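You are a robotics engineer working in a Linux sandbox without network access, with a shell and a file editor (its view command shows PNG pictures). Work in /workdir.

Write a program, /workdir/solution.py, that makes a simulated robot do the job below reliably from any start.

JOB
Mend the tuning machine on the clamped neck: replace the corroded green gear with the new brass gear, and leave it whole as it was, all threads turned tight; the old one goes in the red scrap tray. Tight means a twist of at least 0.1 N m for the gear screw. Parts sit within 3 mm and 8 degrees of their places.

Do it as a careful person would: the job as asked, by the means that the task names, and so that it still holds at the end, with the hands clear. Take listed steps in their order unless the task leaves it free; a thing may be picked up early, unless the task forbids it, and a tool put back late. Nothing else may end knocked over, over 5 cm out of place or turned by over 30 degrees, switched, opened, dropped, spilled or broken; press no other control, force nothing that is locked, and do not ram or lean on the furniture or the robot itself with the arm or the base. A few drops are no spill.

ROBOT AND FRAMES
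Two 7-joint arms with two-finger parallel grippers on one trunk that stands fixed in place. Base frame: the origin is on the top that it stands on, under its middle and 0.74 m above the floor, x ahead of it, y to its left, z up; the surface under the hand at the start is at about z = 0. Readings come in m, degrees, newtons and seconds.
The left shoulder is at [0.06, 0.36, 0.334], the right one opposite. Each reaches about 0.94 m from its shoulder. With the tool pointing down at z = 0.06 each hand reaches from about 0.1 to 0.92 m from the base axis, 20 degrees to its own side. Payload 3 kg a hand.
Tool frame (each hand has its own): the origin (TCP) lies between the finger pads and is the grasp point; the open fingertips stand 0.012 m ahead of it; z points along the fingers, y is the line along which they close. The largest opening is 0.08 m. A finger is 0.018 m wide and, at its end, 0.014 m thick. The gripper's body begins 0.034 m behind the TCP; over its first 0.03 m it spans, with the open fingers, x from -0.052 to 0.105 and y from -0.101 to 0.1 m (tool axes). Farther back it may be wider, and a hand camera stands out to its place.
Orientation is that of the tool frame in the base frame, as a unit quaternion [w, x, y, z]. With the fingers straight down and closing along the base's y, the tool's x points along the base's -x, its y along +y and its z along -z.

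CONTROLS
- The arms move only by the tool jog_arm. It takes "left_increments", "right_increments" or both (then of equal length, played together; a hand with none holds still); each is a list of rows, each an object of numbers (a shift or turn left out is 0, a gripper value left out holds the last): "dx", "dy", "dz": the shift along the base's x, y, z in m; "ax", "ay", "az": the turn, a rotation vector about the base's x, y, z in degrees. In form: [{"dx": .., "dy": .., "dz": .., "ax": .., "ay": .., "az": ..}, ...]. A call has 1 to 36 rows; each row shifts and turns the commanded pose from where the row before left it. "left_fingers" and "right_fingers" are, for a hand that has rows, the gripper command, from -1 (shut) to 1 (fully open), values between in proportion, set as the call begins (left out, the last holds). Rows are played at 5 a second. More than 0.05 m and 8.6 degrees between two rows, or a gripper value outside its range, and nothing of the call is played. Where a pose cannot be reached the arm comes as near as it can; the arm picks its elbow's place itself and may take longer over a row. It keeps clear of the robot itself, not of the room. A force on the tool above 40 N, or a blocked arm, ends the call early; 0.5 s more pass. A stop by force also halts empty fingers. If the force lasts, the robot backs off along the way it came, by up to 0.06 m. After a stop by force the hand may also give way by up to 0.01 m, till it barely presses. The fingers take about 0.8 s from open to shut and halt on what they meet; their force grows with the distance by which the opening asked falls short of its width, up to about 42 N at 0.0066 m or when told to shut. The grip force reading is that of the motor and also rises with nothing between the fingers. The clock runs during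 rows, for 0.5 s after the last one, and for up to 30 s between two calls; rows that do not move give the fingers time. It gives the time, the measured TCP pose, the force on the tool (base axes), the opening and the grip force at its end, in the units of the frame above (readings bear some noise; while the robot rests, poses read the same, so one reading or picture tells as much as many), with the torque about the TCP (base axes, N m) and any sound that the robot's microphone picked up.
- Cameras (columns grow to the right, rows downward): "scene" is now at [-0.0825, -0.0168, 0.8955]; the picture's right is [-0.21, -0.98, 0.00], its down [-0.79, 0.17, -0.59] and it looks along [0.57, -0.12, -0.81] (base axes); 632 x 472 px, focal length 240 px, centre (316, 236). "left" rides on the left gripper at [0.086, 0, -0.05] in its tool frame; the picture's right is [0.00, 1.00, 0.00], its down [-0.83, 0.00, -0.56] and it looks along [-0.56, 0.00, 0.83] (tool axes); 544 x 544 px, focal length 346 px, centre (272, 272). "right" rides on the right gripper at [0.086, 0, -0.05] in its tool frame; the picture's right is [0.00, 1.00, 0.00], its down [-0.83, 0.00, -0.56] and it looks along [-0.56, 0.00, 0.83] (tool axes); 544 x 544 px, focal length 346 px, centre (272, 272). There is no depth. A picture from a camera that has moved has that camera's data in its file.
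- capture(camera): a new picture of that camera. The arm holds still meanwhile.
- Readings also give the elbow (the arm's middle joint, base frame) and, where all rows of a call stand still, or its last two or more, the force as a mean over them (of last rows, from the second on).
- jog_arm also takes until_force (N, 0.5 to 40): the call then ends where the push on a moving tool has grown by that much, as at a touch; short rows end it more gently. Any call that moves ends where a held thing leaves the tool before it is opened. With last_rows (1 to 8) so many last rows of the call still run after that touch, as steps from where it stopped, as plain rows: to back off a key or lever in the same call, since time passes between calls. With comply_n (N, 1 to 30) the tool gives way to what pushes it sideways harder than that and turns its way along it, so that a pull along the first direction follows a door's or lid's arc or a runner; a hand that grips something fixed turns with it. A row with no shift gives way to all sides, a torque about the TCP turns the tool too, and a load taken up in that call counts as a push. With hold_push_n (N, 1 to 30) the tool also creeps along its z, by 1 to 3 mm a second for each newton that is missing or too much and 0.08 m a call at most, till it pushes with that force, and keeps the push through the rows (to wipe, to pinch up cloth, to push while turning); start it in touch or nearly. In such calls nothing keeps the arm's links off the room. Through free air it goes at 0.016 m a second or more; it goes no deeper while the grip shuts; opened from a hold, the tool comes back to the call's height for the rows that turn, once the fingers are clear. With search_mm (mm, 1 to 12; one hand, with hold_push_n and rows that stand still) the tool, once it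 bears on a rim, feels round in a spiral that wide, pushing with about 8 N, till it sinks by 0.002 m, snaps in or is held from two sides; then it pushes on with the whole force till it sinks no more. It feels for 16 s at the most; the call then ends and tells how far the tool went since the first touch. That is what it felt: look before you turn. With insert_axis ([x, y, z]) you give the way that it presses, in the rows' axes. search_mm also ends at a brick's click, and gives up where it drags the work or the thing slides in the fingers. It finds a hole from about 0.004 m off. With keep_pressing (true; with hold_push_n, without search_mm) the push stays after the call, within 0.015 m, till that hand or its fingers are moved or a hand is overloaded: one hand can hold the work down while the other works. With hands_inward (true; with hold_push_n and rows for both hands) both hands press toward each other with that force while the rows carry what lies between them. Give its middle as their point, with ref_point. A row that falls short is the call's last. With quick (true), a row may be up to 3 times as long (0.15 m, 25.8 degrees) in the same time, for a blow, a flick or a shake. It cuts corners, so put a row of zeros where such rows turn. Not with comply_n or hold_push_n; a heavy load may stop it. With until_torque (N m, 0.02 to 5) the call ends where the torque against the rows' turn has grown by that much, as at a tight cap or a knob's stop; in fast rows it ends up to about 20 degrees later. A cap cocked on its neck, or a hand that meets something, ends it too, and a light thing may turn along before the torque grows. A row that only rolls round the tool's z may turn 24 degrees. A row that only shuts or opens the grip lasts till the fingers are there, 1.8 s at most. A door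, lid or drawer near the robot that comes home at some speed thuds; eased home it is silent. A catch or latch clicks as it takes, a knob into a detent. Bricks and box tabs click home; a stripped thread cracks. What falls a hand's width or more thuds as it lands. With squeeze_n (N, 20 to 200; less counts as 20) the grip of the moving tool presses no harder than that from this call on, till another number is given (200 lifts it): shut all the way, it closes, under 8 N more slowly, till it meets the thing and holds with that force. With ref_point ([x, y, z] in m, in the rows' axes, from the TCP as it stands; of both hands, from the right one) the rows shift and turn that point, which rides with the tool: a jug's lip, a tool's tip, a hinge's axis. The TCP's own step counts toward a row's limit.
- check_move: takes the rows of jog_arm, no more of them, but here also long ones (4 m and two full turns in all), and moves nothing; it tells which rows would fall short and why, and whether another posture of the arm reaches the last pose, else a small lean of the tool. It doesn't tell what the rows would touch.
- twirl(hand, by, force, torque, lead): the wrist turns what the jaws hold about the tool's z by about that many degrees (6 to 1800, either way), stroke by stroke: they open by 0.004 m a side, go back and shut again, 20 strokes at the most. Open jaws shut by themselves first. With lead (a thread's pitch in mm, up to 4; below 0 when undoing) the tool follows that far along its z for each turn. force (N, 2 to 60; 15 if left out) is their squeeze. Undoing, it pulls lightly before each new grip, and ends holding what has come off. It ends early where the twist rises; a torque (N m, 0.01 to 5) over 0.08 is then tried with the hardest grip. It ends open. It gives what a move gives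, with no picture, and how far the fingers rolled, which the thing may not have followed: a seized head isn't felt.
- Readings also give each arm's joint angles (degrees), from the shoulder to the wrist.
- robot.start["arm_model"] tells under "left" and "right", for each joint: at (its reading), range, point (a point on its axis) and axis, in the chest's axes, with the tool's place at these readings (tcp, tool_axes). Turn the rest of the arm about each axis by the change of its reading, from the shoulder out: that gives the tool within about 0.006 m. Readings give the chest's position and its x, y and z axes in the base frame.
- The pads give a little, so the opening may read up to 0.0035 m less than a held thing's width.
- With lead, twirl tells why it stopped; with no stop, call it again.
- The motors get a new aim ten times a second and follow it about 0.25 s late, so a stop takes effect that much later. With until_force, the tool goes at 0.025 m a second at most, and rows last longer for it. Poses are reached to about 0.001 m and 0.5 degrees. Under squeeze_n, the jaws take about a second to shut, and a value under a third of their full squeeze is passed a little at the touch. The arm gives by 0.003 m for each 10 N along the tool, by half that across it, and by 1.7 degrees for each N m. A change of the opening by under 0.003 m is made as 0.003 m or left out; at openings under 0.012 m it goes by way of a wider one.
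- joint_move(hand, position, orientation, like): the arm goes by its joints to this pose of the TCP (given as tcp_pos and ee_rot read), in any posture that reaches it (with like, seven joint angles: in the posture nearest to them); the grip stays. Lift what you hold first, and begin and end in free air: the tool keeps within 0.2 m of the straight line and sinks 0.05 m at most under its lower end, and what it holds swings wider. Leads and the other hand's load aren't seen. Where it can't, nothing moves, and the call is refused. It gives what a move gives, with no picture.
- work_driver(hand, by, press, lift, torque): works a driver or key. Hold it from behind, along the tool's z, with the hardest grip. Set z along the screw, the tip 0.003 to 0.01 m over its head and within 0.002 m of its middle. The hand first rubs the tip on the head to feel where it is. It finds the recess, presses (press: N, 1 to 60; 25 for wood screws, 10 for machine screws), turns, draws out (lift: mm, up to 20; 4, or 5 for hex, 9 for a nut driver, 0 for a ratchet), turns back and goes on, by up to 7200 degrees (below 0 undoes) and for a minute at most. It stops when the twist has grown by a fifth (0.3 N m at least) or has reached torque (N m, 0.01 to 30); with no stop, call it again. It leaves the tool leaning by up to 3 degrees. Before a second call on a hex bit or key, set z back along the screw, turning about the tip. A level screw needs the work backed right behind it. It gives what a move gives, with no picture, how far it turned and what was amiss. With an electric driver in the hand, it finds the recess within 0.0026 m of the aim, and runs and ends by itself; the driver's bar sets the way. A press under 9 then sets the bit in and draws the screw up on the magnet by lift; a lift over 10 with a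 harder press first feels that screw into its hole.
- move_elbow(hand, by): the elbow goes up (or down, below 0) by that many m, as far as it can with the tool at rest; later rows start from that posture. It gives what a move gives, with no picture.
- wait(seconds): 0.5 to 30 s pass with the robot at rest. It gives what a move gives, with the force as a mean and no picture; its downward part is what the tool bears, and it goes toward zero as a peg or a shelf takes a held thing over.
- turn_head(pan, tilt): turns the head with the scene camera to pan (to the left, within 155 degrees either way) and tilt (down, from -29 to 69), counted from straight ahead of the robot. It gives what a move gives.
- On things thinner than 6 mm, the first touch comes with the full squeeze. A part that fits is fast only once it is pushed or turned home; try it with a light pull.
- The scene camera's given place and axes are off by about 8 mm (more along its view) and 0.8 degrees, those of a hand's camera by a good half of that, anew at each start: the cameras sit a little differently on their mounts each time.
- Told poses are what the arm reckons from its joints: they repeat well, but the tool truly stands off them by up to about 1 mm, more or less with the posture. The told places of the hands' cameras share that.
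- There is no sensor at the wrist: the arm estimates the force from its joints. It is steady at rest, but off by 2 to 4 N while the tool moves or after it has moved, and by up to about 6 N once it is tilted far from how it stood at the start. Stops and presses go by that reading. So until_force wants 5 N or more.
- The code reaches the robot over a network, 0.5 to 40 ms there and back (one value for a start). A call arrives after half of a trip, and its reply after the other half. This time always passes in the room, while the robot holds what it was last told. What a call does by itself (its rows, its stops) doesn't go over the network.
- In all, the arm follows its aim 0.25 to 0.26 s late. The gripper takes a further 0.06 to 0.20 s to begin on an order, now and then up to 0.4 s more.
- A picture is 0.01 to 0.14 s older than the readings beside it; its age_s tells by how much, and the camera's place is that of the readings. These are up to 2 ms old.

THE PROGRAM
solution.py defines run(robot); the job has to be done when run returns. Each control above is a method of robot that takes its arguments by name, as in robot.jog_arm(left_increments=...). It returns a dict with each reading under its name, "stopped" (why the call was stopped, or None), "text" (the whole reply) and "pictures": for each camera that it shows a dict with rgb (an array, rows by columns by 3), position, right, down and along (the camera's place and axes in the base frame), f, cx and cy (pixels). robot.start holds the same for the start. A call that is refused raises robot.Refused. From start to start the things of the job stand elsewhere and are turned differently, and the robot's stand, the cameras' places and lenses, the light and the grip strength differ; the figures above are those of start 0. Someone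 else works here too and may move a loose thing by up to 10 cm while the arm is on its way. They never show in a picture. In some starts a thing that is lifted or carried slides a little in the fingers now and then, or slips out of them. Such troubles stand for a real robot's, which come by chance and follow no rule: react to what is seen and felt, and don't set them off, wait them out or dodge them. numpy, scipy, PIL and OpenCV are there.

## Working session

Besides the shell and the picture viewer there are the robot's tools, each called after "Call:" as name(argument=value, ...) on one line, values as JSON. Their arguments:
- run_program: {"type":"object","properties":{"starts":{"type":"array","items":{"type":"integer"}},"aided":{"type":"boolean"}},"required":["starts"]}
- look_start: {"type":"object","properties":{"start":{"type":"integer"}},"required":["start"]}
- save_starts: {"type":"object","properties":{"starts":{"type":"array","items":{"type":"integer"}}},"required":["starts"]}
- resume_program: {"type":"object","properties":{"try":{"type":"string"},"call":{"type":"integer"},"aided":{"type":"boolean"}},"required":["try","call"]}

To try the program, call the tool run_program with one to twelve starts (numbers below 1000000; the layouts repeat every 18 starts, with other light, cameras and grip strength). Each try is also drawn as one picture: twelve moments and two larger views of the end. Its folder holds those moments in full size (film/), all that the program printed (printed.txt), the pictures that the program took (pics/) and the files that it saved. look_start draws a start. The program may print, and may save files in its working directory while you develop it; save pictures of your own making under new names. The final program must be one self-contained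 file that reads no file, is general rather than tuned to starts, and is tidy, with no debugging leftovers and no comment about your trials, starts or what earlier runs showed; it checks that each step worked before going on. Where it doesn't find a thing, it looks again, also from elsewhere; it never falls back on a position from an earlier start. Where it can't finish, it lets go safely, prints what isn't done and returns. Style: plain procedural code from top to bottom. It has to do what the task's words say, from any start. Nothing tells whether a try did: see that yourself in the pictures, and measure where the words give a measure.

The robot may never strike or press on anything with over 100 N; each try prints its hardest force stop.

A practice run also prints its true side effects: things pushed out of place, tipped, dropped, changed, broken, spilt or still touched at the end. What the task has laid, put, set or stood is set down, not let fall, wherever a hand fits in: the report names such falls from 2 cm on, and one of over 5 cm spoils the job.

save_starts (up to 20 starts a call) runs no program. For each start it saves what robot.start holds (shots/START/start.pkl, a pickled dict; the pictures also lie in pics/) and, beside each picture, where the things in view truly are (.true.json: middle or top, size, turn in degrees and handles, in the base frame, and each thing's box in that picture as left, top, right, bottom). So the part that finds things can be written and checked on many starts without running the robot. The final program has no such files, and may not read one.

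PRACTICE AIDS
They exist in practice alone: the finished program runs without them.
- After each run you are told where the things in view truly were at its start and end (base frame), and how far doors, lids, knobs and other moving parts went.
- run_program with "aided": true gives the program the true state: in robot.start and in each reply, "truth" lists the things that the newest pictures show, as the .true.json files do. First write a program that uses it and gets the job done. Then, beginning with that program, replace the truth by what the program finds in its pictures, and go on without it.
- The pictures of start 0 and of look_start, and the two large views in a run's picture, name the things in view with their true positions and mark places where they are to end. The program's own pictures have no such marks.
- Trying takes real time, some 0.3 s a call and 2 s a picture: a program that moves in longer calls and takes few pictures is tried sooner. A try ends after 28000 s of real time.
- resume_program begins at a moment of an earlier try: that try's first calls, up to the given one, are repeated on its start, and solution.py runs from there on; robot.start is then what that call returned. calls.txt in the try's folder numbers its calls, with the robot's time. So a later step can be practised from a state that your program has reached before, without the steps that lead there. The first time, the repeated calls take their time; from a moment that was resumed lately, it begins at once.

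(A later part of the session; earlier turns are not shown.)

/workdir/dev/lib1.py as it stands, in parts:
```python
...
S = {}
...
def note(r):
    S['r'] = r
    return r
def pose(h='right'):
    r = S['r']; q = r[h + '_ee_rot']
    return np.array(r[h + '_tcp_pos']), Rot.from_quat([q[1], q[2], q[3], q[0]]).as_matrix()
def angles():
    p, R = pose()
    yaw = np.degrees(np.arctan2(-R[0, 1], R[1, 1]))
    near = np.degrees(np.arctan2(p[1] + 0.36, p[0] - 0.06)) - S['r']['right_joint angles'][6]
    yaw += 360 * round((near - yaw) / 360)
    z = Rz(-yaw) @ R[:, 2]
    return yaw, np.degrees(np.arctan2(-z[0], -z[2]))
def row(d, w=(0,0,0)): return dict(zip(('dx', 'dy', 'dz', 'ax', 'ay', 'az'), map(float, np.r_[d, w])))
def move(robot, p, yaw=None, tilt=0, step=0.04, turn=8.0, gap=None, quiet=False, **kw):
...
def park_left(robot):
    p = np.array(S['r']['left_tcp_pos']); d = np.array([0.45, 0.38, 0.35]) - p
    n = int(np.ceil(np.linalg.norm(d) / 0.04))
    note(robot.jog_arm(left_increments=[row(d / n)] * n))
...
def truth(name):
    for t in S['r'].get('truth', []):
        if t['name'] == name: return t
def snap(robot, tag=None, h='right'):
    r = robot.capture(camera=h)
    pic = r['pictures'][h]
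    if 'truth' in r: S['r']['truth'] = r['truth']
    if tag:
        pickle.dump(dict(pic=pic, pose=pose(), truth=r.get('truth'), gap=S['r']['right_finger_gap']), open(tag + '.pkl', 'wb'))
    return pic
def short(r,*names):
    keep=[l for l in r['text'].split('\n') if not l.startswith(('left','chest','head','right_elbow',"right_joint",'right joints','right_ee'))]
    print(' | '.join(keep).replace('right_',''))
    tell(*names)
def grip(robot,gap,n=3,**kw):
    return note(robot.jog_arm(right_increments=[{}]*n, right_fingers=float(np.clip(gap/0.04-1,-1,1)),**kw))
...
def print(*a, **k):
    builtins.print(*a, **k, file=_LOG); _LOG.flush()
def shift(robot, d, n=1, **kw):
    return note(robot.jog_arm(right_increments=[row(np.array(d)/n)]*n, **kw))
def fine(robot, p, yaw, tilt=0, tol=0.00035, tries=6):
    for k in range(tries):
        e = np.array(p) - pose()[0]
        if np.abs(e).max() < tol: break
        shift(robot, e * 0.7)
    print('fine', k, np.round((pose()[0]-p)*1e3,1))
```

```bash
cd /workdir && cat > dev/e10.py <<'E'
def roll(robot, deg, n=1, **kw):
    y0=angles()[0]
    r = note(robot.jog_arm(right_increments=[row((0,0,0),(0,0,deg/n))]*n, **kw))
    t = truth('gear screw')
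    print('roll', deg, kw, 'went %.1f'%(angles()[0]-y0), 'yaw %.1f'%angles()[0], 'Tz', r['right_wrist_torque'][2], 'screw', t and t['yaw'], 'gap', r['right_finger_gap'], r['right_grasp_force'], r['right_force'], r['stopped'] and r['stopped'][:70])
    return r
def run(robot):
    note(robot.start); N=('gear screw',)
    park_left(robot); snap(robot,h='scene')
    G=np.array(truth('corroded green gear')['centre']); G[2]=0
    p=pose()[0]; move(robot,[p[0],p[1]+0.1,0.35],0); move(robot,G+[0,0,0.3],0); move(robot,G+[0,0,0.12],90,gap=0.02); snap(robot)
    P=G+[0,0,0.0872]
    move(robot,P,90); fine(robot,P,90); snap(robot)
    for T in (0.02,0.04,0.06,0.08,0.1):
        roll(robot,-30,10,until_torque=T); move(robot,P,90,quiet=True)
    for f in (5,8,11,14,17,20,25,40):
        r=note(robot.twirl(hand='right',by=-30,force=f,lead=-1)); print('force',f); short(r,*N)
        move(robot,P,90,quiet=True,gap=0.02); fine(robot,P,90); snap(robot)
        if abs(abs(truth('gear screw')['yaw'])-180)>8: break
    for T in (0.04,0.06,0.08,0.1,0.12,0.14,0.16,0.18,0.2,0.25):
        grip(robot,0,n=5); roll(robot,-45,15,until_torque=T); grip(robot,0.02); move(robot,P,90,quiet=True); fine(robot,P,90)
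    for k in range(2):
        grip(robot,0,n=5); roll(robot,-45,15); grip(robot,0.02); move(robot,P,90,quiet=True); fine(robot,P,90)
    for T in (0.06,0.08,0.1,0.12,0.14,0.16,0.18):
        grip(robot,0,n=5); roll(robot,-45,15,until_torque=T); grip(robot,0.02); move(robot,P,90,quiet=True); fine(robot,P,90)
    move(robot,G+[0,0,0.15],90)
E
cat dev/lib1.py dev/e10.py > solution.py
```

```text
(no output)
```

Call:
run_program(starts=[2,17,19], aided=true)

```text
start 2: the program ran to its end; ended at 206 s after 154 calls; force stops 0; side effects: none; picture: runs/014_start2/film.png
truly, at the start (base frame, m): new brass gear middle [0.412, -0.12, 0.004], turned -79.0 degrees; thick gear washer middle [0.629, -0.105, 0.072], turned 180.0 degrees; gear screw middle [0.629, -0.105, 0.071], turned -180.0 degrees; corroded green gear middle [0.629, -0.105, 0.066], turned 180.0 degrees; tray top [0.549, -0.138, 0.004], turned 63.0 degrees; leaflet middle [0.396, -0.371, 0.133], turned -178.0 degrees; green cross screwdriver middle [0.294, -0.196, 0.082], turned -180.0 degrees; red scrap tray middle [0.549, -0.138, 0.011], turned 63.0 degrees
truly, at the end (base frame, m): new brass gear middle [0.412, -0.12, 0.004], turned -79.0 degrees; thick gear washer middle [0.629, -0.105, 0.072], turned 173.0 degrees; gear screw middle [0.629, -0.105, 0.071], turned 156.0 degrees; corroded green gear middle [0.629, -0.105, 0.066], turned 177.0 degrees; tray top [0.549, -0.138, 0.004], turned 63.0 degrees; red scrap tray middle [0.549, -0.138, 0.011], turned 63.0 degrees; green cross screwdriver middle [0.294, -0.196, 0.082], turned -180.0 degrees; leaflet middle [0.396, -0.371, 0.133], turned -178.0 degrees

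start 17: the program ran to its end; ended at 193 s after 163 calls; force stops 0; side effects: none; picture: runs/014_start17/film.png
truly, at the start (base frame, m): new brass gear middle [0.422, -0.13, 0.004], turned 55.0 degrees; thick gear washer middle [0.629, -0.105, 0.072], turned 180.0 degrees; gear screw middle [0.629, -0.105, 0.071], turned -180.0 degrees; corroded green gear middle [0.629, -0.105, 0.066], turned 180.0 degrees; tray top [0.523, -0.031, 0.004], turned -70.0 degrees; leaflet middle [0.405, -0.405, 0.133], turned 173.0 degrees; red scrap tray middle [0.523, -0.031, 0.011], turned -70.0 degrees; green cross screwdriver middle [0.294, -0.196, 0.082], turned -180.0 degrees
truly, at the end (base frame, m): new brass gear middle [0.422, -0.13, 0.004], turned 55.0 degrees; thick gear washer middle [0.629, -0.105, 0.072], turned 171.0 degrees; gear screw middle [0.629, -0.105, 0.071], turned 138.0 degrees; corroded green gear middle [0.629, -0.105, 0.066], turned 176.0 degrees; tray top [0.523, -0.031, 0.004], turned -70.0 degrees; red scrap tray middle [0.523, -0.031, 0.011], turned -70.0 degrees; green cross screwdriver middle [0.294, -0.196, 0.082], turned -180.0 degrees; leaflet middle [0.405, -0.405, 0.133], turned 173.0 degrees

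start 19: the program ran to its end; ended at 202 s after 153 calls; force stops 0; side effects: none; picture: runs/014_start19/film.png
truly, at the start (base frame, m): new brass gear middle [0.37, -0.052, 0.004], turned 5.0 degrees; thick gear washer middle [0.629, -0.105, 0.072], turned 180.0 degrees; gear screw middle [0.629, -0.105, 0.071], turned 180.0 degrees; corroded green gear middle [0.629, -0.105, 0.066], turned 180.0 degrees; tray top [0.453, -0.189, 0.004], turned -41.0 degrees; leaflet middle [0.396, -0.396, 0.133], turned 177.0 degrees; green cross screwdriver middle [0.294, -0.196, 0.082], turned 180.0 degrees; red scrap tray middle [0.453, -0.189, 0.011], turned -41.0 degrees
truly, at the end (base frame, m): new brass gear middle [0.37, -0.052, 0.004], turned 5.0 degrees; thick gear washer middle [0.629, -0.105, 0.072], turned 170.0 degrees; gear screw middle [0.629, -0.105, 0.071], turned 152.0 degrees; corroded green gear middle [0.629, -0.105, 0.066], turned 176.0 degrees; tray top [0.453, -0.189, 0.004], turned -41.0 degrees; red scrap tray middle [0.453, -0.189, 0.011], turned -41.0 degrees; green cross screwdriver middle [0.294, -0.196, 0.082], turned 180.0 degrees; leaflet middle [0.396, -0.396, 0.133], turned 177.0 degrees
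```

```bash
cd /workdir && for s in 2 17 19; do echo == $s; grep -v "^fine\|^at" runs/014_start$s/log.txt | cut -c1-330; done
```

```text
== 2
roll -30 {'until_torque': 0.02} went -1.6 yaw 88.4 Tz -0.25 screw -180.0 gap 0.0199 0.1 [0.0, -0.3, -0.5] stopped in row 2 (right hand): the torque grew by the amount asked; th
roll -30 {'until_torque': 0.04} went -5.5 yaw 84.3 Tz -0.28 screw -180.0 gap 0.0199 0.0 [-0.6, -1.2, 0.8] stopped in row 3 (right hand): the torque grew by the amount asked; th
roll -30 {'until_torque': 0.06} went -30.2 yaw 60.0 Tz -0.16 screw -180.0 gap 0.0199 0.0 [-0.7, -1.4, -0.2] None
roll -30 {'until_torque': 0.08} went -30.3 yaw 60.1 Tz -0.19 screw -180.0 gap 0.0199 0.2 [-0.7, 0.4, 0.5] None
roll -30 {'until_torque': 0.1} went -30.4 yaw 59.7 Tz -0.28 screw -180.0 gap 0.0199 0.2 [0.1, -1.6, -0.4] None
force 5
clock: 34.5 | tcp_pos: [0.6281, -0.1048, 0.0871] | force: [-0.3, 0.4, -1.5] | mean force: [-0.35, 0.41, -1.49] | wrist_torque: [-0.22, 0.26, -0.14] | finger_gap: 0.0178 | grasp_force: 0.1 | fingers rolled: -30.0 | strokes: 1
     gear screw [0.629, -0.105, 0.071] -153.0 0 [0.065, 0.078]
roll -45 {'until_torque': 0.04} went -0.3 yaw 89.8 Tz -0.12 screw -154.0 gap 0.0091 22.3 [-0.2, -1.1, -0.4] stopped in row 2 (right hand): the torque grew by the amount asked; th
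roll -45 {'until_torque': 0.06} went -1.5 yaw 88.5 Tz -0.02 screw -157.0 gap 0.0091 21.5 [0.0, -2.4, -0.4] stopped in row 2 (right hand): the torque grew by the amount asked; th
roll -45 {'until_torque': 0.08} went -44.8 yaw 45.0 Tz -0.27 screw 167.0 gap 0.0094 21.4 [-0.5, 0.6, -0.2] None
roll -45 {'until_torque': 0.1} went -22.7 yaw 67.2 Tz 0.06 screw 167.0 gap 0.0094 22.2 [-2.2, -0.9, -0.4] stopped in row 8 (right hand): the torque grew by the amount asked; th
roll -45 {'until_torque': 0.12} went -12.5 yaw 77.7 Tz -0.45 screw 166.0 gap 0.0096 21.8 [-0.7, 0.0, 1.0] stopped in row 5 (right hand): the torque grew by the amount asked; th
roll -45 {'until_torque': 0.14} went -27.4 yaw 62.2 Tz -0.17 screw 166.0 gap 0.0094 21.7 [0.5, -0.7, -1.2] stopped in row 11 (right hand): the torque grew by the amount asked; t
roll -45 {'until_torque': 0.16} went -2.3 yaw 87.9 Tz -0.3 screw 166.0 gap 0.0096 22.5 [-2.4, -2.6, -0.4] stopped in row 3 (right hand): the torque grew by the amount asked; th
roll -45 {'until_torque': 0.18} went -44.9 yaw 45.3 Tz -0.15 screw 164.0 gap 0.0094 22.2 [-0.2, -1.4, -0.4] None
roll -45 {'until_torque': 0.2} went -44.8 yaw 45.0 Tz -0.16 screw 163.0 gap 0.0094 22.0 [-0.1, -0.9, -1.1] None
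roll -45 {'until_torque': 0.25} went -44.9 yaw 45.0 Tz -0.36 screw 162.0 gap 0.0094 22.0 [-0.9, 0.4, -0.5] None
roll -45 {} went -45.0 yaw 45.2 Tz -0.06 screw 161.0 gap 0.0094 22.1 [-3.1, -0.2, 0.5] None
roll -45 {} went -45.1 yaw 44.8 Tz -0.08 screw 160.0 gap 0.0091 21.9 [1.3, 0.4, -1.3] None
roll -45 {'until_torque': 0.06} went -0.5 yaw 89.5 Tz -0.42 screw 160.0 gap 0.0091 22.0 [-1.0, -0.4, -1.5] stopped in row 2 (right hand): the torque grew by the amount asked; th
roll -45 {'until_torque': 0.08} went -0.5 yaw 89.8 Tz -0.33 screw 160.0 gap 0.0091 21.9 [0.0, -1.0, -0.3] stopped in row 2 (right hand): the torque grew by the amount asked; th
roll -45 {'until_torque': 0.1} went -2.1 yaw 87.7 Tz -0.06 screw 159.0 gap 0.0091 22.4 [-0.5, -1.3, 1.2] stopped in row 3 (right hand): the torque grew by the amount asked; th
roll -45 {'until_torque': 0.12} went -44.9 yaw 45.3 Tz -0.22 screw 158.0 gap 0.0091 21.8 [1.6, -0.4, -0.7] None
roll -45 {'until_torque': 0.14} went -9.1 yaw 81.1 Tz -0.16 screw 158.0 gap 0.0094 22.1 [-1.1, 0.4, -1.8] stopped in row 4 (right hand): the torque grew by the amount asked; th
roll -45 {'until_torque': 0.16} went -45.1 yaw 44.8 Tz -0.1 screw 157.0 gap 0.0091 21.5 [1.8, 0.9, -0.5] None
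roll -45 {'until_torque': 0.18} went -45.3 yaw 45.0 Tz -0.4 screw 156.0 gap 0.0091 22.2 [-1.5, -0.3, -0.1] None
== 17
roll -30 {'until_torque': 0.02} went -13.8 yaw 76.1 Tz 0.11 screw -180.0 gap 0.0203 0.1 [0.0, -0.5, -1.5] stopped in row 6 (right hand): the torque grew by the amount asked; th
roll -30 {'until_torque': 0.04} went -5.0 yaw 84.8 Tz 0.15 screw -180.0 gap 0.0203 0.1 [0.6, 0.8, -1.2] stopped in row 3 (right hand): the torque grew by the amount asked; th
roll -30 {'until_torque': 0.06} went -2.3 yaw 87.7 Tz 0.12 screw -180.0 gap 0.0203 0.0 [1.3, 0.5, -1.5] stopped in row 3 (right hand): the torque grew by the amount asked; th
roll -30 {'until_torque': 0.08} went -14.9 yaw 74.7 Tz 0.06 screw -180.0 gap 0.0203 0.0 [0.0, 0.5, -1.1] stopped in row 7 (right hand): the torque grew by the amount asked; th
roll -30 {'until_torque': 0.1} went -6.5 yaw 83.4 Tz 0.11 screw -180.0 gap 0.0203 0.0 [-0.2, 0.4, -1.4] stopped in row 4 (right hand): the torque grew by the amount asked; th
force 5
clock: 29.4 | tcp_pos: [0.6292, -0.105, 0.0873] | force: [0.2, -0.7, -0.7] | mean force: [0.21, -0.72, -0.69] | wrist_torque: [0.04, 0.14, 0.08] | finger_gap: 0.0175 | grasp_force: 0.1 | fingers rolled: -30.0 | strokes: 1
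     gear screw [0.629, -0.105, 0.071] -151.0 0 [0.065, 0.078]
roll -45 {'until_torque': 0.04} went -1.8 yaw 88.1 Tz 0.21 screw -153.0 gap 0.009 43.2 [0.9, 0.5, -0.9] stopped in row 2 (right hand): the torque grew by the amount asked; th
roll -45 {'until_torque': 0.06} went -1.0 yaw 89.2 Tz 0.06 screw -154.0 gap 0.009 42.7 [1.3, 0.1, -1.0] stopped in row 2 (right hand): the torque grew by the amount asked; th
roll -45 {'until_torque': 0.08} went -2.4 yaw 87.7 Tz 0.1 screw -157.0 gap 0.009 43.2 [1.1, -0.2, -0.9] stopped in row 3 (right hand): the torque grew by the amount asked; th
roll -45 {'until_torque': 0.1} went -1.6 yaw 88.5 Tz 0.08 screw -158.0 gap 0.009 42.6 [1.0, -0.3, -1.0] stopped in row 2 (right hand): the torque grew by the amount asked; th
roll -45 {'until_torque': 0.12} went -25.4 yaw 64.6 Tz 0.19 screw 179.0 gap 0.009 42.7 [0.1, 0.6, -0.3] stopped in row 9 (right hand): the torque grew by the amount asked; th
roll -45 {'until_torque': 0.14} went -6.3 yaw 83.5 Tz 0.03 screw 172.0 gap 0.0094 42.7 [0.8, 0.4, -0.6] stopped in row 3 (right hand): the torque grew by the amount asked; th
roll -45 {'until_torque': 0.16} went -23.5 yaw 66.6 Tz 0.12 screw 159.0 gap 0.0094 42.9 [0.1, 0.5, -2.4] stopped in row 10 (right hand): the torque grew by the amount asked; t
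roll -45 {'until_torque': 0.18} went -44.9 yaw 45.0 Tz 0.16 screw 145.0 gap 0.009 43.4 [-0.3, -0.5, -0.6] None
roll -45 {'until_torque': 0.2} went -11.8 yaw 78.1 Tz 0.05 screw 145.0 gap 0.009 43.2 [1.2, -0.9, -0.5] stopped in row 5 (right hand): the torque grew by the amount asked; th
roll -45 {'until_torque': 0.25} went -12.6 yaw 77.5 Tz 0.01 screw 144.0 gap 0.009 43.1 [-0.5, 0.9, -0.3] stopped in row 5 (right hand): the torque grew by the amount asked; th
roll -45 {} went -44.8 yaw 45.2 Tz -0.02 screw 142.0 gap 0.009 42.9 [1.0, 0.5, -0.5] None
roll -45 {} went -44.9 yaw 45.0 Tz 0.24 screw 140.0 gap 0.0094 42.7 [-1.0, -0.9, 0.4] None
roll -45 {'until_torque': 0.06} went -1.1 yaw 88.7 Tz 0.12 screw 141.0 gap 0.0086 42.8 [0.1, 0.0, -0.6] stopped in row 2 (right hand): the torque grew by the amount asked; th
roll -45 {'until_torque': 0.08} went -21.3 yaw 68.8 Tz 0.24 screw 140.0 gap 0.009 43.5 [0.2, -0.1, -1.2] stopped in row 9 (right hand): the torque grew by the amount asked; th
roll -45 {'until_torque': 0.1} went -18.8 yaw 71.0 Tz 0.03 screw 140.0 gap 0.009 42.8 [0.7, 0.4, -1.8] stopped in row 8 (right hand): the torque grew by the amount asked; th
roll -45 {'until_torque': 0.12} went -5.4 yaw 84.6 Tz -0.07 screw 141.0 gap 0.0086 43.1 [0.9, 0.7, -0.6] stopped in row 3 (right hand): the torque grew by the amount asked; th
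roll -45 {'until_torque': 0.14} went -45.1 yaw 45.3 Tz 0.2 screw 138.0 gap 0.0094 42.8 [0.8, 0.7, -0.2] None
roll -45 {'until_torque': 0.16} went -7.0 yaw 83.2 Tz 0.14 screw 139.0 gap 0.0086 43.0 [1.4, -0.5, -0.7] stopped in row 3 (right hand): the torque grew by the amount asked; th
roll -45 {'until_torque': 0.18} went -18.8 yaw 71.0 Tz -0.02 screw 138.0 gap 0.009 43.2 [0.5, 0.7, -1.7] stopped in row 7 (right hand): the torque grew by the amount asked; th
== 19
roll -30 {'until_torque': 0.02} went -30.1 yaw 59.6 Tz 0.04 screw 180.0 gap 0.0198 0.0 [-0.1, -0.6, 1.1] None
roll -30 {'until_torque': 0.04} went -29.8 yaw 60.3 Tz 0.04 screw 180.0 gap 0.0198 0.1 [-0.5, -0.9, 0.6] None
roll -30 {'until_torque': 0.06} went -0.6 yaw 89.4 Tz 0.0 screw 180.0 gap 0.0198 0.1 [1.6, -1.0, 1.5] stopped in row 2 (right hand): the torque grew by the amount asked; th
roll -30 {'until_torque': 0.08} went -29.7 yaw 60.1 Tz 0.01 screw 180.0 gap 0.0198 0.0 [2.1, -1.2, 1.2] None
roll -30 {'until_torque': 0.1} went -1.6 yaw 88.7 Tz -0.01 screw 180.0 gap 0.0198 0.0 [1.6, -0.8, -0.4] stopped in row 2 (right hand): the torque grew by the amount asked; th
force 5
clock: 33.4 | tcp_pos: [0.6287, -0.1043, 0.0874] | force: [2.4, -1.5, 2.1] | mean force: [2.48, -1.48, 2.14] | wrist_torque: [0.18, 0.24, -0.04] | finger_gap: 0.0178 | grasp_force: 0.1 | fingers rolled: -30.0 | strokes: 1
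     gear screw [0.629, -0.105, 0.071] -154.0 0 [0.065, 0.078]
roll -45 {'until_torque': 0.04} went -1.9 yaw 88.1 Tz 0.06 screw -156.0 gap 0.0091 25.4 [2.1, -0.5, 0.6] stopped in row 2 (right hand): the torque grew by the amount asked; th
roll -45 {'until_torque': 0.06} went -21.0 yaw 69.0 Tz -0.04 screw -177.0 gap 0.0091 25.0 [1.5, -0.2, 0.1] stopped in row 9 (right hand): the torque grew by the amount asked; th
roll -45 {'until_torque': 0.08} went -0.6 yaw 89.1 Tz -0.11 screw -178.0 gap 0.0094 24.8 [2.2, 0.1, -1.4] stopped in row 2 (right hand): the torque grew by the amount asked; th
roll -45 {'until_torque': 0.1} went -2.7 yaw 87.0 Tz 0.16 screw 180.0 gap 0.0094 24.8 [0.7, -1.9, 1.4] stopped in row 3 (right hand): the torque grew by the amount asked; th
roll -45 {'until_torque': 0.12} went -41.5 yaw 48.7 Tz 0.1 screw 165.0 gap 0.0091 25.0 [1.1, -1.8, 1.9] stopped in row 15 (right hand): the torque grew by the amount asked; t
roll -45 {'until_torque': 0.14} went -1.0 yaw 88.9 Tz 0.0 screw 165.0 gap 0.0091 25.4 [2.2, -2.5, 0.2] stopped in row 2 (right hand): the torque grew by the amount asked; th
roll -45 {'until_torque': 0.16} went -14.2 yaw 75.6 Tz -0.05 screw 164.0 gap 0.0096 25.5 [-0.4, -0.5, 0.6] stopped in row 6 (right hand): the torque grew by the amount asked; th
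roll -45 {'until_torque': 0.18} went -13.5 yaw 76.7 Tz -0.1 screw 163.0 gap 0.0096 25.2 [2.9, -0.1, 1.5] stopped in row 6 (right hand): the torque grew by the amount asked; th
roll -45 {'until_torque': 0.2} went -44.8 yaw 45.2 Tz 0.03 screw 162.0 gap 0.0091 24.6 [3.5, 0.8, 0.0] None
roll -45 {'until_torque': 0.25} went -45.1 yaw 44.8 Tz 0.09 screw 160.0 gap 0.0091 25.2 [1.7, -2.1, 0.0] None
roll -45 {} went -44.8 yaw 45.2 Tz 0.1 screw 158.0 gap 0.0091 25.0 [0.4, -0.3, 2.2] None
roll -45 {} went -44.9 yaw 45.0 Tz 0.07 screw 157.0 gap 0.0091 24.9 [1.0, -0.3, 0.7] None
roll -45 {'until_torque': 0.06} went -0.6 yaw 89.3 Tz -0.08 screw 157.0 gap 0.0091 24.7 [-0.6, -1.7, 3.2] stopped in row 2 (right hand): the torque grew by the amount asked; th
roll -45 {'until_torque': 0.08} went -5.5 yaw 84.3 Tz -0.02 screw 156.0 gap 0.0091 25.2 [0.7, -0.3, 1.0] stopped in row 3 (right hand): the torque grew by the amount asked; th
roll -45 {'until_torque': 0.1} went -2.5 yaw 87.5 Tz -0.02 screw 156.0 gap 0.0091 24.8 [1.6, -1.1, 0.7] stopped in row 3 (right hand): the torque grew by the amount asked; th
roll -45 {'until_torque': 0.12} went -1.1 yaw 88.7 Tz 0.05 screw 156.0 gap 0.0091 25.1 [0.8, -2.2, 0.5] stopped in row 2 (right hand): the torque grew by the amount asked; th
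roll -45 {'until_torque': 0.14} went -44.8 yaw 44.9 Tz 0.06 screw 155.0 gap 0.0091 25.2 [1.4, -1.4, 0.6] None
roll -45 {'until_torque': 0.16} went -42.3 yaw 47.4 Tz 0.0 screw 153.0 gap 0.0091 25.3 [1.8, -2.9, -0.1] stopped in row 15 (right hand): the torque grew by the amount asked; t
roll -45 {'until_torque': 0.18} went -44.6 yaw 45.4 Tz 0.01 screw 152.0 gap 0.0091 25.1 [1.7, -1.1, 1.1] None
```

```bash
cd /workdir && cat dev/e6.py | head -60; for d in runs/009_*; do echo == $d; grep -B2 -A2 "left the tool\|LOST\|empty" $d/printed.txt | cut -c1-160 | head -12; done
```

```text
LAST={}
def log(tag, held=None):
    r=S['r']; p,R=pose()
    for t in r.get('truth',[]):
        n=t['name']
        if 'centre' not in t or n==held: continue
        c=np.array(t['centre'])
        if n in LAST and np.linalg.norm(c-LAST[n])>0.003: print('MOVED',tag,n,LAST[n],c,t['yaw'],t['tilt'],'t',r['clock'])
        LAST[n]=c
    if held:
        t=truth(held)
        if t:
            LAST[held]=np.array(t['centre'])
            print(tag,'t',r['clock'],'in hand',np.round(R.T@(np.array(t['centre'])-p)*1e3).astype(int),'tilt',t['tilt'],'yaw',round(t['yaw']-angles()[0])%360,'gap',r['right_finger_gap'],'f',r['right_grasp_force'])
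def go(robot,tag,held,*a,**k):
    try: move(robot,*a,quiet=True,**k)
    except RuntimeError as e:
        log(tag+' STOP',held); snap(robot,'stop_'+tag); note(robot.wait(seconds=1)); snap(robot); t=truth('new brass gear'); print('  gear',t and (t['centre'],t['tilt']),'tcp',pose()[0]); return False
    log(tag,held); return True
def run(robot):
    note(robot.start); log('start'); park_left(robot); log('left')
    n='new brass gear'
    p=pose()[0]; move(robot,[p[0],p[1],0.37],0,quiet=True)
    G=np.array(truth('corroded green gear')['centre'])
    go(robot,'over',None,[0.5,G[1],0.3],0); snap(robot); log('snap')
    go(robot,'G',None,G+[0,0,0.04],0); snap(robot); log('snap'); go(robot,'G',None,G+[0,0,0.12],0)
    for k in range(4):
        c=LAST[n]
        go(robot,'app',None,[c[0],c[1],0.17],0,gap=0.04); snap(robot); log('snap'); c=LAST[n]
        go(robot,'app2',None,[c[0],c[1],0.09],0); snap(robot); log('snap'); c=LAST[n]
        if c[0]>G[0]-0.13 or c[0]<G[0]-0.28: print('gear too near',c); break
        go(robot,'app3',None,[c[0],c[1],0.09],0)
        if not go(robot,'down',None,[c[0],c[1],0.0145],0,step=0.02): break
        grip(robot,0); log(f'{k} grip',n)
        if not go(robot,f'{k}lift',n,[c[0],c[1],0.11],0,step=0.02): continue
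        if not go(robot,f'{k}carry',n,G+[0,0,0.045],0): continue
        if not go(robot,f'{k}turn',n,G+[0,0,0.045],90): continue
        note(robot.wait(seconds=3)); log('wait',n)
        if not go(robot,f'{k}back',n,[c[0],c[1],0.11],0): continue
        if not go(robot,f'{k}low',n,[c[0],c[1],0.022],0): continue
        move(robot,[c[0],c[1],0.01],0,step=0.003,until_force=5,quiet=True); grip(robot,0.04)
        go(robot,'up',None,[c[0],c[1],0.12],0)
    c=LAST['red scrap tray']
    go(robot,'tray',None,[c[0],c[1],0.19],0); snap(robot); log('snap')
== runs/009_start10
== runs/009_start14
== runs/009_start17
== runs/009_start19
1 grip t 40.5 in hand [ 0  0 11] tilt 0 yaw 5 gap 0.0262 f 24.4
1lift t 42.0 in hand [-1  0 11] tilt 0 yaw 5 gap 0.0262 f 24.7
stopped stopped in row 3 (right hand): the held thing left the tool; the commanded pose is now the measured one
1carry STOP t 43.0 in hand [ 58  12 107] tilt 0 yaw 11 gap 0.0 f 19.3
  gear ([0.41, -0.06, 0.004], 0) tcp [ 0.4682 -0.0723  0.1111]
== runs/009_start2
== runs/009_start20
0 grip t 14.2 in hand [ 0  0 10] tilt 0 yaw 281 gap 0.0265 f 37.8
stopped stopped in row 4 (right hand): the held thing left the tool; the commanded pose is now the measured one
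0lift STOP t 15.3 in hand [-1 21 81] tilt 0 yaw 283 gap 0.0 f 29.4
  gear ([0.412, -0.098, 0.004], 0) tcp [ 0.411  -0.1201  0.0842]
== runs/009_start22
1turn t 44.4 in hand [ 1  0 10] tilt 0 yaw 283 gap 0.0262 f 37.3
wait t 47.9 in hand [ 0  0 10] tilt 0 yaw 283 gap 0.0262 f 37.1
stopped stopped in row 8 (right hand): the held thing left the tool; the commanded pose is now the measured one
1back STOP t 49.8 in hand [-18  -7 108] tilt 0 yaw 288 gap 0.0 f 26.6
  gear ([0.517, -0.135, 0.004], 0) tcp [ 0.4977 -0.141   0.1114]
== runs/009_start23
== runs/009_start25
== runs/009_start4
0 grip t 15.1 in hand [ 0 -1 11] tilt 0 yaw 283 gap 0.0265 f 24.8
stopped stopped in row 4 (right hand): the held thing left the tool; the commanded pose is now the measured one
0lift STOP t 16.2 in hand [ 0  0 71] tilt 0 yaw 282 gap 0.0 f 19.3
  gear ([0.404, -0.167, 0.004], 0) tcp [ 0.4033 -0.1669  0.0748]
== runs/009_start5
3lift t 89.2 in hand [ 0  0 10] tilt 0 yaw 302 gap 0.0262 f 34.2
3carry t 90.9 in hand [ 0  0 12] tilt 1 yaw 302 gap 0.0262 f 33.9
stopped stopped in row 8 (right hand): the held thing left the tool; the commanded pose is now the measured one
3turn STOP t 92.7 in hand [ 4 -3 32] tilt 22 yaw 253 gap 0.0 f 24.1
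  gear ([0.63, -0.11, 0.079], 22) tcp [ 0.6292 -0.1048  0.1114]
== runs/009_start7
```

```bash
cd /workdir && cat > dev/e11.py <<'E'
def C(n): return np.array(truth(n)['centre'])
def state(robot,tag):
    note(robot.wait(seconds=1)); snap(robot)
    w,s=truth('thick gear washer'),truth('gear screw')
    if not w or not s: snap(robot,h='scene'); print(tag,'not seen',w,s); return False
    print(tag,'washer',np.round((np.array(w['centre'])-S['G'])*1e3).astype(int),w['tilt'],'screw',np.round((np.array(s['centre'])-S['G'])*1e3).astype(int),s['tilt'])
    return w['tilt']<6 and s['tilt']<12 and np.linalg.norm(np.array(w['centre'][:2])-s['centre'][:2])<0.003
def take(robot):
    w=C('thick gear washer'); y=90 if w[2]>0.05 else 0
    move(robot,[w[0],w[1],0.11],y,gap=0.028,quiet=True); move(robot,w+[0,0,0.011],y,quiet=True,step=0.02); fine(robot,w+[0,0,0.011],y,tries=2); grip(robot,0)
    move(robot,[w[0],w[1],0.095],y,step=0.02,quiet=True)
def run(robot):
    note(robot.start); N=('gear screw',)
    park_left(robot); snap(robot,h='scene')
    G=C('corroded green gear'); G[2]=0; S['G']=G; T=C('red scrap tray'); B=C('new brass gear')
    rng=np.random.default_rng(int(abs(robot.start['pictures']['right']['rgb'].astype(float).sum()))%1000)
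    p=pose()[0]; move(robot,[p[0],p[1]+0.1,0.35],0); move(robot,G+[0,0,0.3],0); move(robot,G+[0,0,0.12],90,gap=0.02); snap(robot)
    P=G+[0,0,0.0872]
    move(robot,P,90); fine(robot,P,90); snap(robot)
    r=note(robot.twirl(hand='right',by=360,force=60,lead=1,torque=1.0)); short(r,*N)
    r=note(robot.twirl(hand='right',by=360,force=60,lead=1,torque=0.15)); short(r,*N)
    for k in range(5):
        r=note(robot.twirl(hand='right',by=-1800,force=25,lead=-1)); short(r,*N); print(angles())
        if r['stopped']: break
    move(robot,[G[0],G[1],0.0905],step=0.002); grip(robot,0.026); move(robot,G+[0,0,0.11]); move(robot,G+[0,0,0.11],90)
    if not state(robot,'loose'): return
    spots=[G+[dx,dy,0] for dx in np.arange(-0.21,-0.149,0.01) for dy in np.arange(-0.02,0.11,0.01)]
    spot=max(spots,key=lambda s:min(np.linalg.norm(s[:2]-T[:2])-0.05,np.linalg.norm(s[:2]-B[:2])))
    print('spot',spot-G)
    for k in range(12):
        try:
            take(robot)
            if k<4:
                h=rng.choice([0.089,0.092,0.096]); off=np.r_[rng.normal(0,0.001,2),0]
                move(robot,G+off+[0,0,0.098],90,quiet=True); move(robot,G+off+[0,0,h],90,quiet=True); grip(robot,0.028); tag=f'post h{h} off{np.round(off*1e3,1)}'
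                move(robot,G+[0,0,0.12],90,quiet=True)
            else:
                h=rng.choice([0.03,0.05,0.07,0.095]); v=rng.choice([0.0,0.01,0.02,0.04])
                move(robot,spot+[0,0,0.1],0,quiet=True); move(robot,spot+[0,-v*0.5,h],0,quiet=True)
                shift(robot,[0,2*v,0],2,right_fingers=-0.3); tag=f'table h{h} v{v*5}'
                move(robot,spot+[0,0,0.11],0,quiet=True)
        except RuntimeError as e:
            tag='SLIP at %s'%np.round((pose()[0]-G)*1e3); p=pose()[0]; move(robot,[p[0],p[1],0.12],gap=0.03,quiet=True)
        if not state(robot,tag): snap(robot,'end'); break
E
cat dev/lib1.py dev/e11.py > solution.py
```

```text
(no output)
```

Call:
run_program(starts=[1,2,3,4,5,7,8,10,14,17,19,20], aided=true)

```text
start 1: the program ran to its end; ended at 162 s after 121 calls; force stops 7, the hardest at 40 N; side effects: none; picture: runs/015_start1/film.png
truly, at the start (base frame, m): new brass gear middle [0.37, -0.052, 0.004], turned 5.0 degrees; thick gear washer middle [0.629, -0.105, 0.072], turned 180.0 degrees; gear screw middle [0.629, -0.105, 0.071], turned 180.0 degrees; corroded green gear middle [0.629, -0.105, 0.066], turned 180.0 degrees; tray top [0.453, -0.189, 0.004], turned -41.0 degrees; leaflet middle [0.396, -0.396, 0.133], turned 177.0 degrees; green cross screwdriver middle [0.294, -0.196, 0.082], turned 180.0 degrees; red scrap tray middle [0.453, -0.189, 0.011], turned -41.0 degrees
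truly, at the end (base frame, m): new brass gear middle [0.37, -0.052, 0.004], turned 5.0 degrees; thick gear washer middle [0.629, -0.105, 0.072], turned 178.0 degrees; gear screw middle [0.629, -0.105, 0.071], turned 155.0 degrees; corroded green gear middle [0.629, -0.105, 0.066], turned 179.0 degrees; tray top [0.453, -0.189, 0.004], turned -41.0 degrees; red scrap tray middle [0.453, -0.189, 0.011], turned -41.0 degrees; green cross screwdriver middle [0.294, -0.196, 0.082], turned 180.0 degrees; leaflet middle [0.396, -0.396, 0.133], turned 177.0 degrees

start 2: the program ran to its end; ended at 184 s after 31 calls; force stops 0; side effects: none; picture: runs/015_start2/film.png
truly, at the start (base frame, m): new brass gear middle [0.412, -0.12, 0.004], turned -79.0 degrees; thick gear washer middle [0.629, -0.105, 0.072], turned 180.0 degrees; gear screw middle [0.629, -0.105, 0.071], turned -180.0 degrees; corroded green gear middle [0.629, -0.105, 0.066], turned 180.0 degrees; tray top [0.549, -0.138, 0.004], turned 63.0 degrees; leaflet middle [0.396, -0.371, 0.133], turned -178.0 degrees; green cross screwdriver middle [0.294, -0.196, 0.082], turned -180.0 degrees; red scrap tray middle [0.549, -0.138, 0.011], turned 63.0 degrees
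truly, at the end (base frame, m): new brass gear middle [0.412, -0.12, 0.004], turned -79.0 degrees; thick gear washer middle [0.63, -0.105, 0.072], turned 163.0 degrees; gear screw middle [0.631, -0.104, 0.075], turned -56.0 degrees; corroded green gear middle [0.629, -0.105, 0.066], turned 179.0 degrees; tray top [0.549, -0.138, 0.004], turned 63.0 degrees; red scrap tray middle [0.549, -0.138, 0.011], turned 63.0 degrees; green cross screwdriver middle [0.294, -0.196, 0.082], turned -180.0 degrees; leaflet middle [0.396, -0.371, 0.133], turned -178.0 degrees

start 3: the program ran to its end; ended at 283 s after 138 calls; force stops 7, the hardest at 40 N; side effects: none; picture: runs/015_start3/film.png
truly, at the start (base frame, m): new brass gear middle [0.527, -0.196, 0.004], turned 164.0 degrees; thick gear washer middle [0.629, -0.105, 0.072], turned 180.0 degrees; corroded green gear middle [0.629, -0.105, 0.066], turned 180.0 degrees; tray top [0.396, -0.074, 0.004], turned 155.0 degrees; leaflet middle [0.416, -0.4, 0.133], turned 179.0 degrees; green cross screwdriver middle [0.294, -0.196, 0.082], turned -180.0 degrees; red scrap tray middle [0.396, -0.074, 0.011], turned 155.0 degrees
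truly, at the end (base frame, m): new brass gear middle [0.527, -0.196, 0.004], turned 164.0 degrees; thick gear washer middle [0.629, -0.105, 0.072], turned 157.0 degrees; gear screw middle [0.629, -0.105, 0.074], turned 115.0 degrees; corroded green gear middle [0.629, -0.105, 0.066], turned 180.0 degrees; tray top [0.396, -0.074, 0.004], turned 155.0 degrees; red scrap tray middle [0.396, -0.074, 0.011], turned 155.0 degrees; green cross screwdriver middle [0.294, -0.196, 0.082], turned -180.0 degrees; leaflet middle [0.416, -0.4, 0.133], turned 179.0 degrees

start 4: the program crashed; ended at 2 s after 2 calls; force stops 0; side effects: none; picture: runs/015_start4/film.png
truly, at the start (base frame, m): new brass gear middle [0.404, -0.166, 0.004], turned -76.0 degrees; thick gear washer middle [0.629, -0.105, 0.072], turned 180.0 degrees; gear screw middle [0.629, -0.105, 0.071], turned -180.0 degrees; corroded green gear middle [0.629, -0.105, 0.066], turned 180.0 degrees; tray top [0.518, -0.063, 0.004], turned -99.0 degrees; leaflet middle [0.396, -0.421, 0.133], turned 177.0 degrees; green cross screwdriver middle [0.294, -0.196, 0.082], turned -180.0 degrees; red scrap tray middle [0.518, -0.063, 0.011], turned -99.0 degrees
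truly, at the end (base frame, m): new brass gear middle [0.404, -0.166, 0.004], turned -76.0 degrees; thick gear washer middle [0.629, -0.105, 0.072], turned 180.0 degrees; gear screw middle [0.629, -0.105, 0.071], turned -180.0 degrees; corroded green gear middle [0.629, -0.105, 0.066], turned 180.0 degrees; tray top [0.518, -0.063, 0.004], turned -99.0 degrees; leaflet middle [0.396, -0.421, 0.133], turned 177.0 degrees; green cross screwdriver middle [0.294, -0.196, 0.082], turned -180.0 degrees
Traceback (most recent call last):
  File "solution.py", line 94, in run
    G=C('corroded green gear'); G[2]=0; S['G']=G; T=C('red scrap tray'); B=C('new brass gear')
                                                    ~^^^^^^^^^^^^^^^^^^
  File "solution.py", line 80, in C
    def C(n): return np.array(truth(n)['centre'])
                              ~~~~~~~~^^^^^^^^^^
TypeError: 'NoneType' object is not subscriptable

start 5: the program ran to its end; ended at 326 s after 135 calls; force stops 7, the hardest at 45 N; side effects: none; picture: runs/015_start5/film.png
truly, at the start (base frame, m): new brass gear middle [0.46, -0.129, 0.004], turned -46.0 degrees; thick gear washer middle [0.629, -0.105, 0.072], turned 180.0 degrees; gear screw middle [0.629, -0.105, 0.071], turned -180.0 degrees; corroded green gear middle [0.629, -0.105, 0.066], turned 180.0 degrees; tray top [0.498, -0.03, 0.004], turned -4.0 degrees; leaflet middle [0.394, -0.39, 0.133], turned 175.0 degrees; green cross screwdriver middle [0.294, -0.196, 0.082], turned -180.0 degrees; red scrap tray middle [0.498, -0.03, 0.011], turned -4.0 degrees
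truly, at the end (base frame, m): new brass gear middle [0.46, -0.129, 0.004], turned -46.0 degrees; thick gear washer middle [0.421, -0.106, 0.002], turned 42.0 degrees; gear screw middle [0.42, -0.107, 0.007], turned -133.0 degrees; corroded green gear middle [0.629, -0.105, 0.066], turned 179.0 degrees; tray top [0.498, -0.03, 0.004], turned -4.0 degrees; red scrap tray middle [0.498, -0.03, 0.011], turned -4.0 degrees; green cross screwdriver middle [0.294, -0.196, 0.082], turned -180.0 degrees; leaflet middle [0.394, -0.39, 0.133], turned 175.0 degrees

start 7: the program ran to its end; ended at 342 s after 104 calls; force stops 0; side effects: none; picture: runs/015_start7/film.png
truly, at the start (base frame, m): new brass gear middle [0.428, 0.011, 0.004], turned 40.0 degrees; thick gear washer middle [0.629, -0.055, 0.072], turned 180.0 degrees; gear screw middle [0.629, -0.055, 0.071], turned -180.0 degrees; corroded green gear middle [0.629, -0.055, 0.066], turned 180.0 degrees; tray top [0.55, -0.005, 0.004], turned 96.0 degrees; leaflet middle [0.388, -0.391, 0.133], turned -179.0 degrees; red scrap tray middle [0.55, -0.005, 0.011], turned 96.0 degrees; green cross screwdriver middle [0.294, -0.146, 0.082], turned -180.0 degrees
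truly, at the end (base frame, m): new brass gear middle [0.449, 0.067, 0.004], turned 51.0 degrees; thick gear washer middle [0.42, -0.087, 0.002], turned 107.0 degrees; gear screw middle [0.422, -0.09, 0.006], turned -78.0 degrees; corroded green gear middle [0.629, -0.055, 0.066], turned 180.0 degrees; tray top [0.55, -0.005, 0.004], turned 96.0 degrees; green cross screwdriver middle [0.294, -0.146, 0.082], turned -180.0 degrees; red scrap tray middle [0.55, -0.005, 0.011], turned 96.0 degrees; leaflet middle [0.388, -0.391, 0.133], turned -179.0 degrees

start 8: the program crashed; ended at 2 s after 2 calls; force stops 0; side effects: none; picture: runs/015_start8/film.png
truly, at the start (base frame, m): new brass gear middle [0.54, -0.189, 0.004], turned -133.0 degrees; thick gear washer middle [0.629, -0.105, 0.072], turned 180.0 degrees; gear screw middle [0.629, -0.105, 0.071], turned -180.0 degrees; corroded green gear middle [0.629, -0.105, 0.066], turned 180.0 degrees; tray top [0.501, 0.005, 0.004], turned 54.0 degrees; leaflet middle [0.411, -0.388, 0.133], turned -171.0 degrees; green cross screwdriver middle [0.294, -0.196, 0.082], turned -180.0 degrees; red scrap tray middle [0.501, 0.005, 0.011], turned 54.0 degrees
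truly, at the end (base frame, m): new brass gear middle [0.54, -0.189, 0.004], turned -133.0 degrees; thick gear washer middle [0.629, -0.105, 0.072], turned 180.0 degrees; gear screw middle [0.629, -0.105, 0.071], turned -180.0 degrees; corroded green gear middle [0.629, -0.105, 0.066], turned 180.0 degrees; tray top [0.501, 0.005, 0.004], turned 54.0 degrees; leaflet middle [0.411, -0.388, 0.133], turned -171.0 degrees; green cross screwdriver middle [0.294, -0.196, 0.082], turned -180.0 degrees
Traceback (most recent call last):
  File "solution.py", line 94, in run
    G=C('corroded green gear'); G[2]=0; S['G']=G; T=C('red scrap tray'); B=C('new brass gear')
                                                    ~^^^^^^^^^^^^^^^^^^
  File "solution.py", line 80, in C
    def C(n): return np.array(truth(n)['centre'])
                              ~~~~~~~~^^^^^^^^^^
TypeError: 'NoneType' object is not subscriptable

start 10: the program ran to its end; ended at 332 s after 161 calls; force stops 0; side effects: none; picture: runs/015_start10/film.png
truly, at the start (base frame, m): new brass gear middle [0.45, -0.111, 0.004], turned -108.0 degrees; thick gear washer middle [0.629, -0.105, 0.072], turned 180.0 degrees; gear screw middle [0.629, -0.105, 0.071], turned -180.0 degrees; corroded green gear middle [0.629, -0.105, 0.066], turned 180.0 degrees; tray top [0.559, -0.082, 0.004], turned 2.0 degrees; leaflet middle [0.4, -0.375, 0.133], turned -178.0 degrees; green cross screwdriver middle [0.294, -0.196, 0.082], turned -180.0 degrees; red scrap tray middle [0.559, -0.082, 0.011], turned 2.0 degrees
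truly, at the end (base frame, m): new brass gear middle [0.45, -0.111, 0.004], turned -108.0 degrees; thick gear washer middle [0.42, -0.005, 0.002], turned 87.0 degrees; gear screw middle [0.421, -0.005, 0.007], turned -129.0 degrees; red scrap tray middle [0.559, -0.082, 0.011], turned 2.0 degrees; green cross screwdriver middle [0.294, -0.196, 0.082], turned -180.0 degrees; leaflet middle [0.4, -0.375, 0.133], turned -178.0 degrees

start 14: the program ran to its end; ended at 195 s after 123 calls; force stops 5, the hardest at 40 N; side effects: none; picture: runs/015_start14/film.png
truly, at the start (base frame, m): new brass gear middle [0.473, -0.031, 0.004], turned -173.0 degrees; thick gear washer middle [0.629, -0.105, 0.072], turned 180.0 degrees; gear screw middle [0.629, -0.105, 0.071], turned -180.0 degrees; corroded green gear middle [0.629, -0.105, 0.066], turned 180.0 degrees; tray top [0.362, -0.08, 0.004], turned 180.0 degrees; leaflet middle [0.399, -0.354, 0.133], turned 179.0 degrees; green cross screwdriver middle [0.294, -0.196, 0.082], turned -180.0 degrees; red scrap tray middle [0.362, -0.08, 0.011], turned 180.0 degrees
truly, at the end (base frame, m): new brass gear middle [0.473, -0.031, 0.004], turned -173.0 degrees; thick gear washer middle [0.629, -0.105, 0.072], turned 178.0 degrees; gear screw middle [0.629, -0.105, 0.071], turned 157.0 degrees; corroded green gear middle [0.629, -0.105, 0.066], turned 179.0 degrees; tray top [0.362, -0.08, 0.004], turned 180.0 degrees; red scrap tray middle [0.362, -0.08, 0.011], turned 180.0 degrees; leaflet middle [0.399, -0.354, 0.133], turned 179.0 degrees; green cross screwdriver middle [0.294, -0.196, 0.082], turned -180.0 degrees

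start 17: the program crashed; ended at 2 s after 2 calls; force stops 0; side effects: none; picture: runs/015_start17/film.png
truly, at the start (base frame, m): new brass gear middle [0.422, -0.13, 0.004], turned 55.0 degrees; thick gear washer middle [0.629, -0.105, 0.072], turned 180.0 degrees; gear screw middle [0.629, -0.105, 0.071], turned -180.0 degrees; corroded green gear middle [0.629, -0.105, 0.066], turned 180.0 degrees; tray top [0.523, -0.031, 0.004], turned -70.0 degrees; leaflet middle [0.405, -0.405, 0.133], turned 173.0 degrees; red scrap tray middle [0.523, -0.031, 0.011], turned -70.0 degrees; green cross screwdriver middle [0.294, -0.196, 0.082], turned -180.0 degrees
truly, at the end (base frame, m): new brass gear middle [0.422, -0.13, 0.004], turned 55.0 degrees; thick gear washer middle [0.629, -0.105, 0.072], turned 180.0 degrees; gear screw middle [0.629, -0.105, 0.071], turned -180.0 degrees; corroded green gear middle [0.629, -0.105, 0.066], turned 180.0 degrees; tray top [0.523, -0.031, 0.004], turned -70.0 degrees; leaflet middle [0.405, -0.405, 0.133], turned 173.0 degrees; green cross screwdriver middle [0.294, -0.196, 0.082], turned -180.0 degrees
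Traceback (most recent call last):
  File "solution.py", line 94, in run
    G=C('corroded green gear'); G[2]=0; S['G']=G; T=C('red scrap tray'); B=C('new brass gear')
                                                    ~^^^^^^^^^^^^^^^^^^
  File "solution.py", line 80, in C
    def C(n): return np.array(truth(n)['centre'])
                              ~~~~~~~~^^^^^^^^^^
TypeError: 'NoneType' object is not subscriptable

start 19: the program ran to its end; ended at 212 s after 58 calls; force stops 1, the hardest at 40 N; side effects: none; picture: runs/015_start19/film.png
truly, at the start (base frame, m): new brass gear middle [0.37, -0.052, 0.004], turned 5.0 degrees; thick gear washer middle [0.629, -0.105, 0.072], turned 180.0 degrees; gear screw middle [0.629, -0.105, 0.071], turned 180.0 degrees; corroded green gear middle [0.629, -0.105, 0.066], turned 180.0 degrees; tray top [0.453, -0.189, 0.004], turned -41.0 degrees; leaflet middle [0.396, -0.396, 0.133], turned 177.0 degrees; green cross screwdriver middle [0.294, -0.196, 0.082], turned 180.0 degrees; red scrap tray middle [0.453, -0.189, 0.011], turned -41.0 degrees
truly, at the end (base frame, m): new brass gear middle [0.37, -0.052, 0.004], turned 5.0 degrees; thick gear washer middle [0.628, -0.105, 0.072], turned -148.0 degrees; gear screw middle [0.628, -0.108, 0.077], turned -24.0 degrees; corroded green gear middle [0.629, -0.105, 0.066], turned 180.0 degrees; tray top [0.453, -0.189, 0.004], turned -41.0 degrees; red scrap tray middle [0.453, -0.189, 0.011], turned -41.0 degrees; green cross screwdriver middle [0.294, -0.196, 0.082], turned 180.0 degrees; leaflet middle [0.396, -0.396, 0.133], turned 177.0 degrees

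start 20: the program ran to its end; ended at 264 s after 104 calls; force stops 0; side effects: none; picture: runs/015_start20/film.png
truly, at the start (base frame, m): new brass gear middle [0.412, -0.12, 0.004], turned -79.0 degrees; thick gear washer middle [0.629, -0.105, 0.072], turned 180.0 degrees; gear screw middle [0.629, -0.105, 0.071], turned -180.0 degrees; corroded green gear middle [0.629, -0.105, 0.066], turned 180.0 degrees; tray top [0.549, -0.138, 0.004], turned 63.0 degrees; leaflet middle [0.396, -0.371, 0.133], turned -178.0 degrees; green cross screwdriver middle [0.294, -0.196, 0.082], turned -180.0 degrees; red scrap tray middle [0.549, -0.138, 0.011], turned 63.0 degrees
truly, at the end (base frame, m): new brass gear middle [0.412, -0.12, 0.004], turned -79.0 degrees; thick gear washer middle [0.439, -0.003, 0.002], turned 108.0 degrees; gear screw middle [0.437, -0.001, 0.007], turned -139.0 degrees; corroded green gear middle [0.629, -0.105, 0.066], turned 180.0 degrees; tray top [0.549, -0.138, 0.004], turned 63.0 degrees; red scrap tray middle [0.549, -0.138, 0.011], turned 63.0 degrees; green cross screwdriver middle [0.294, -0.196, 0.082], turned -180.0 degrees; leaflet middle [0.396, -0.371, 0.133], turned -178.0 degrees
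```

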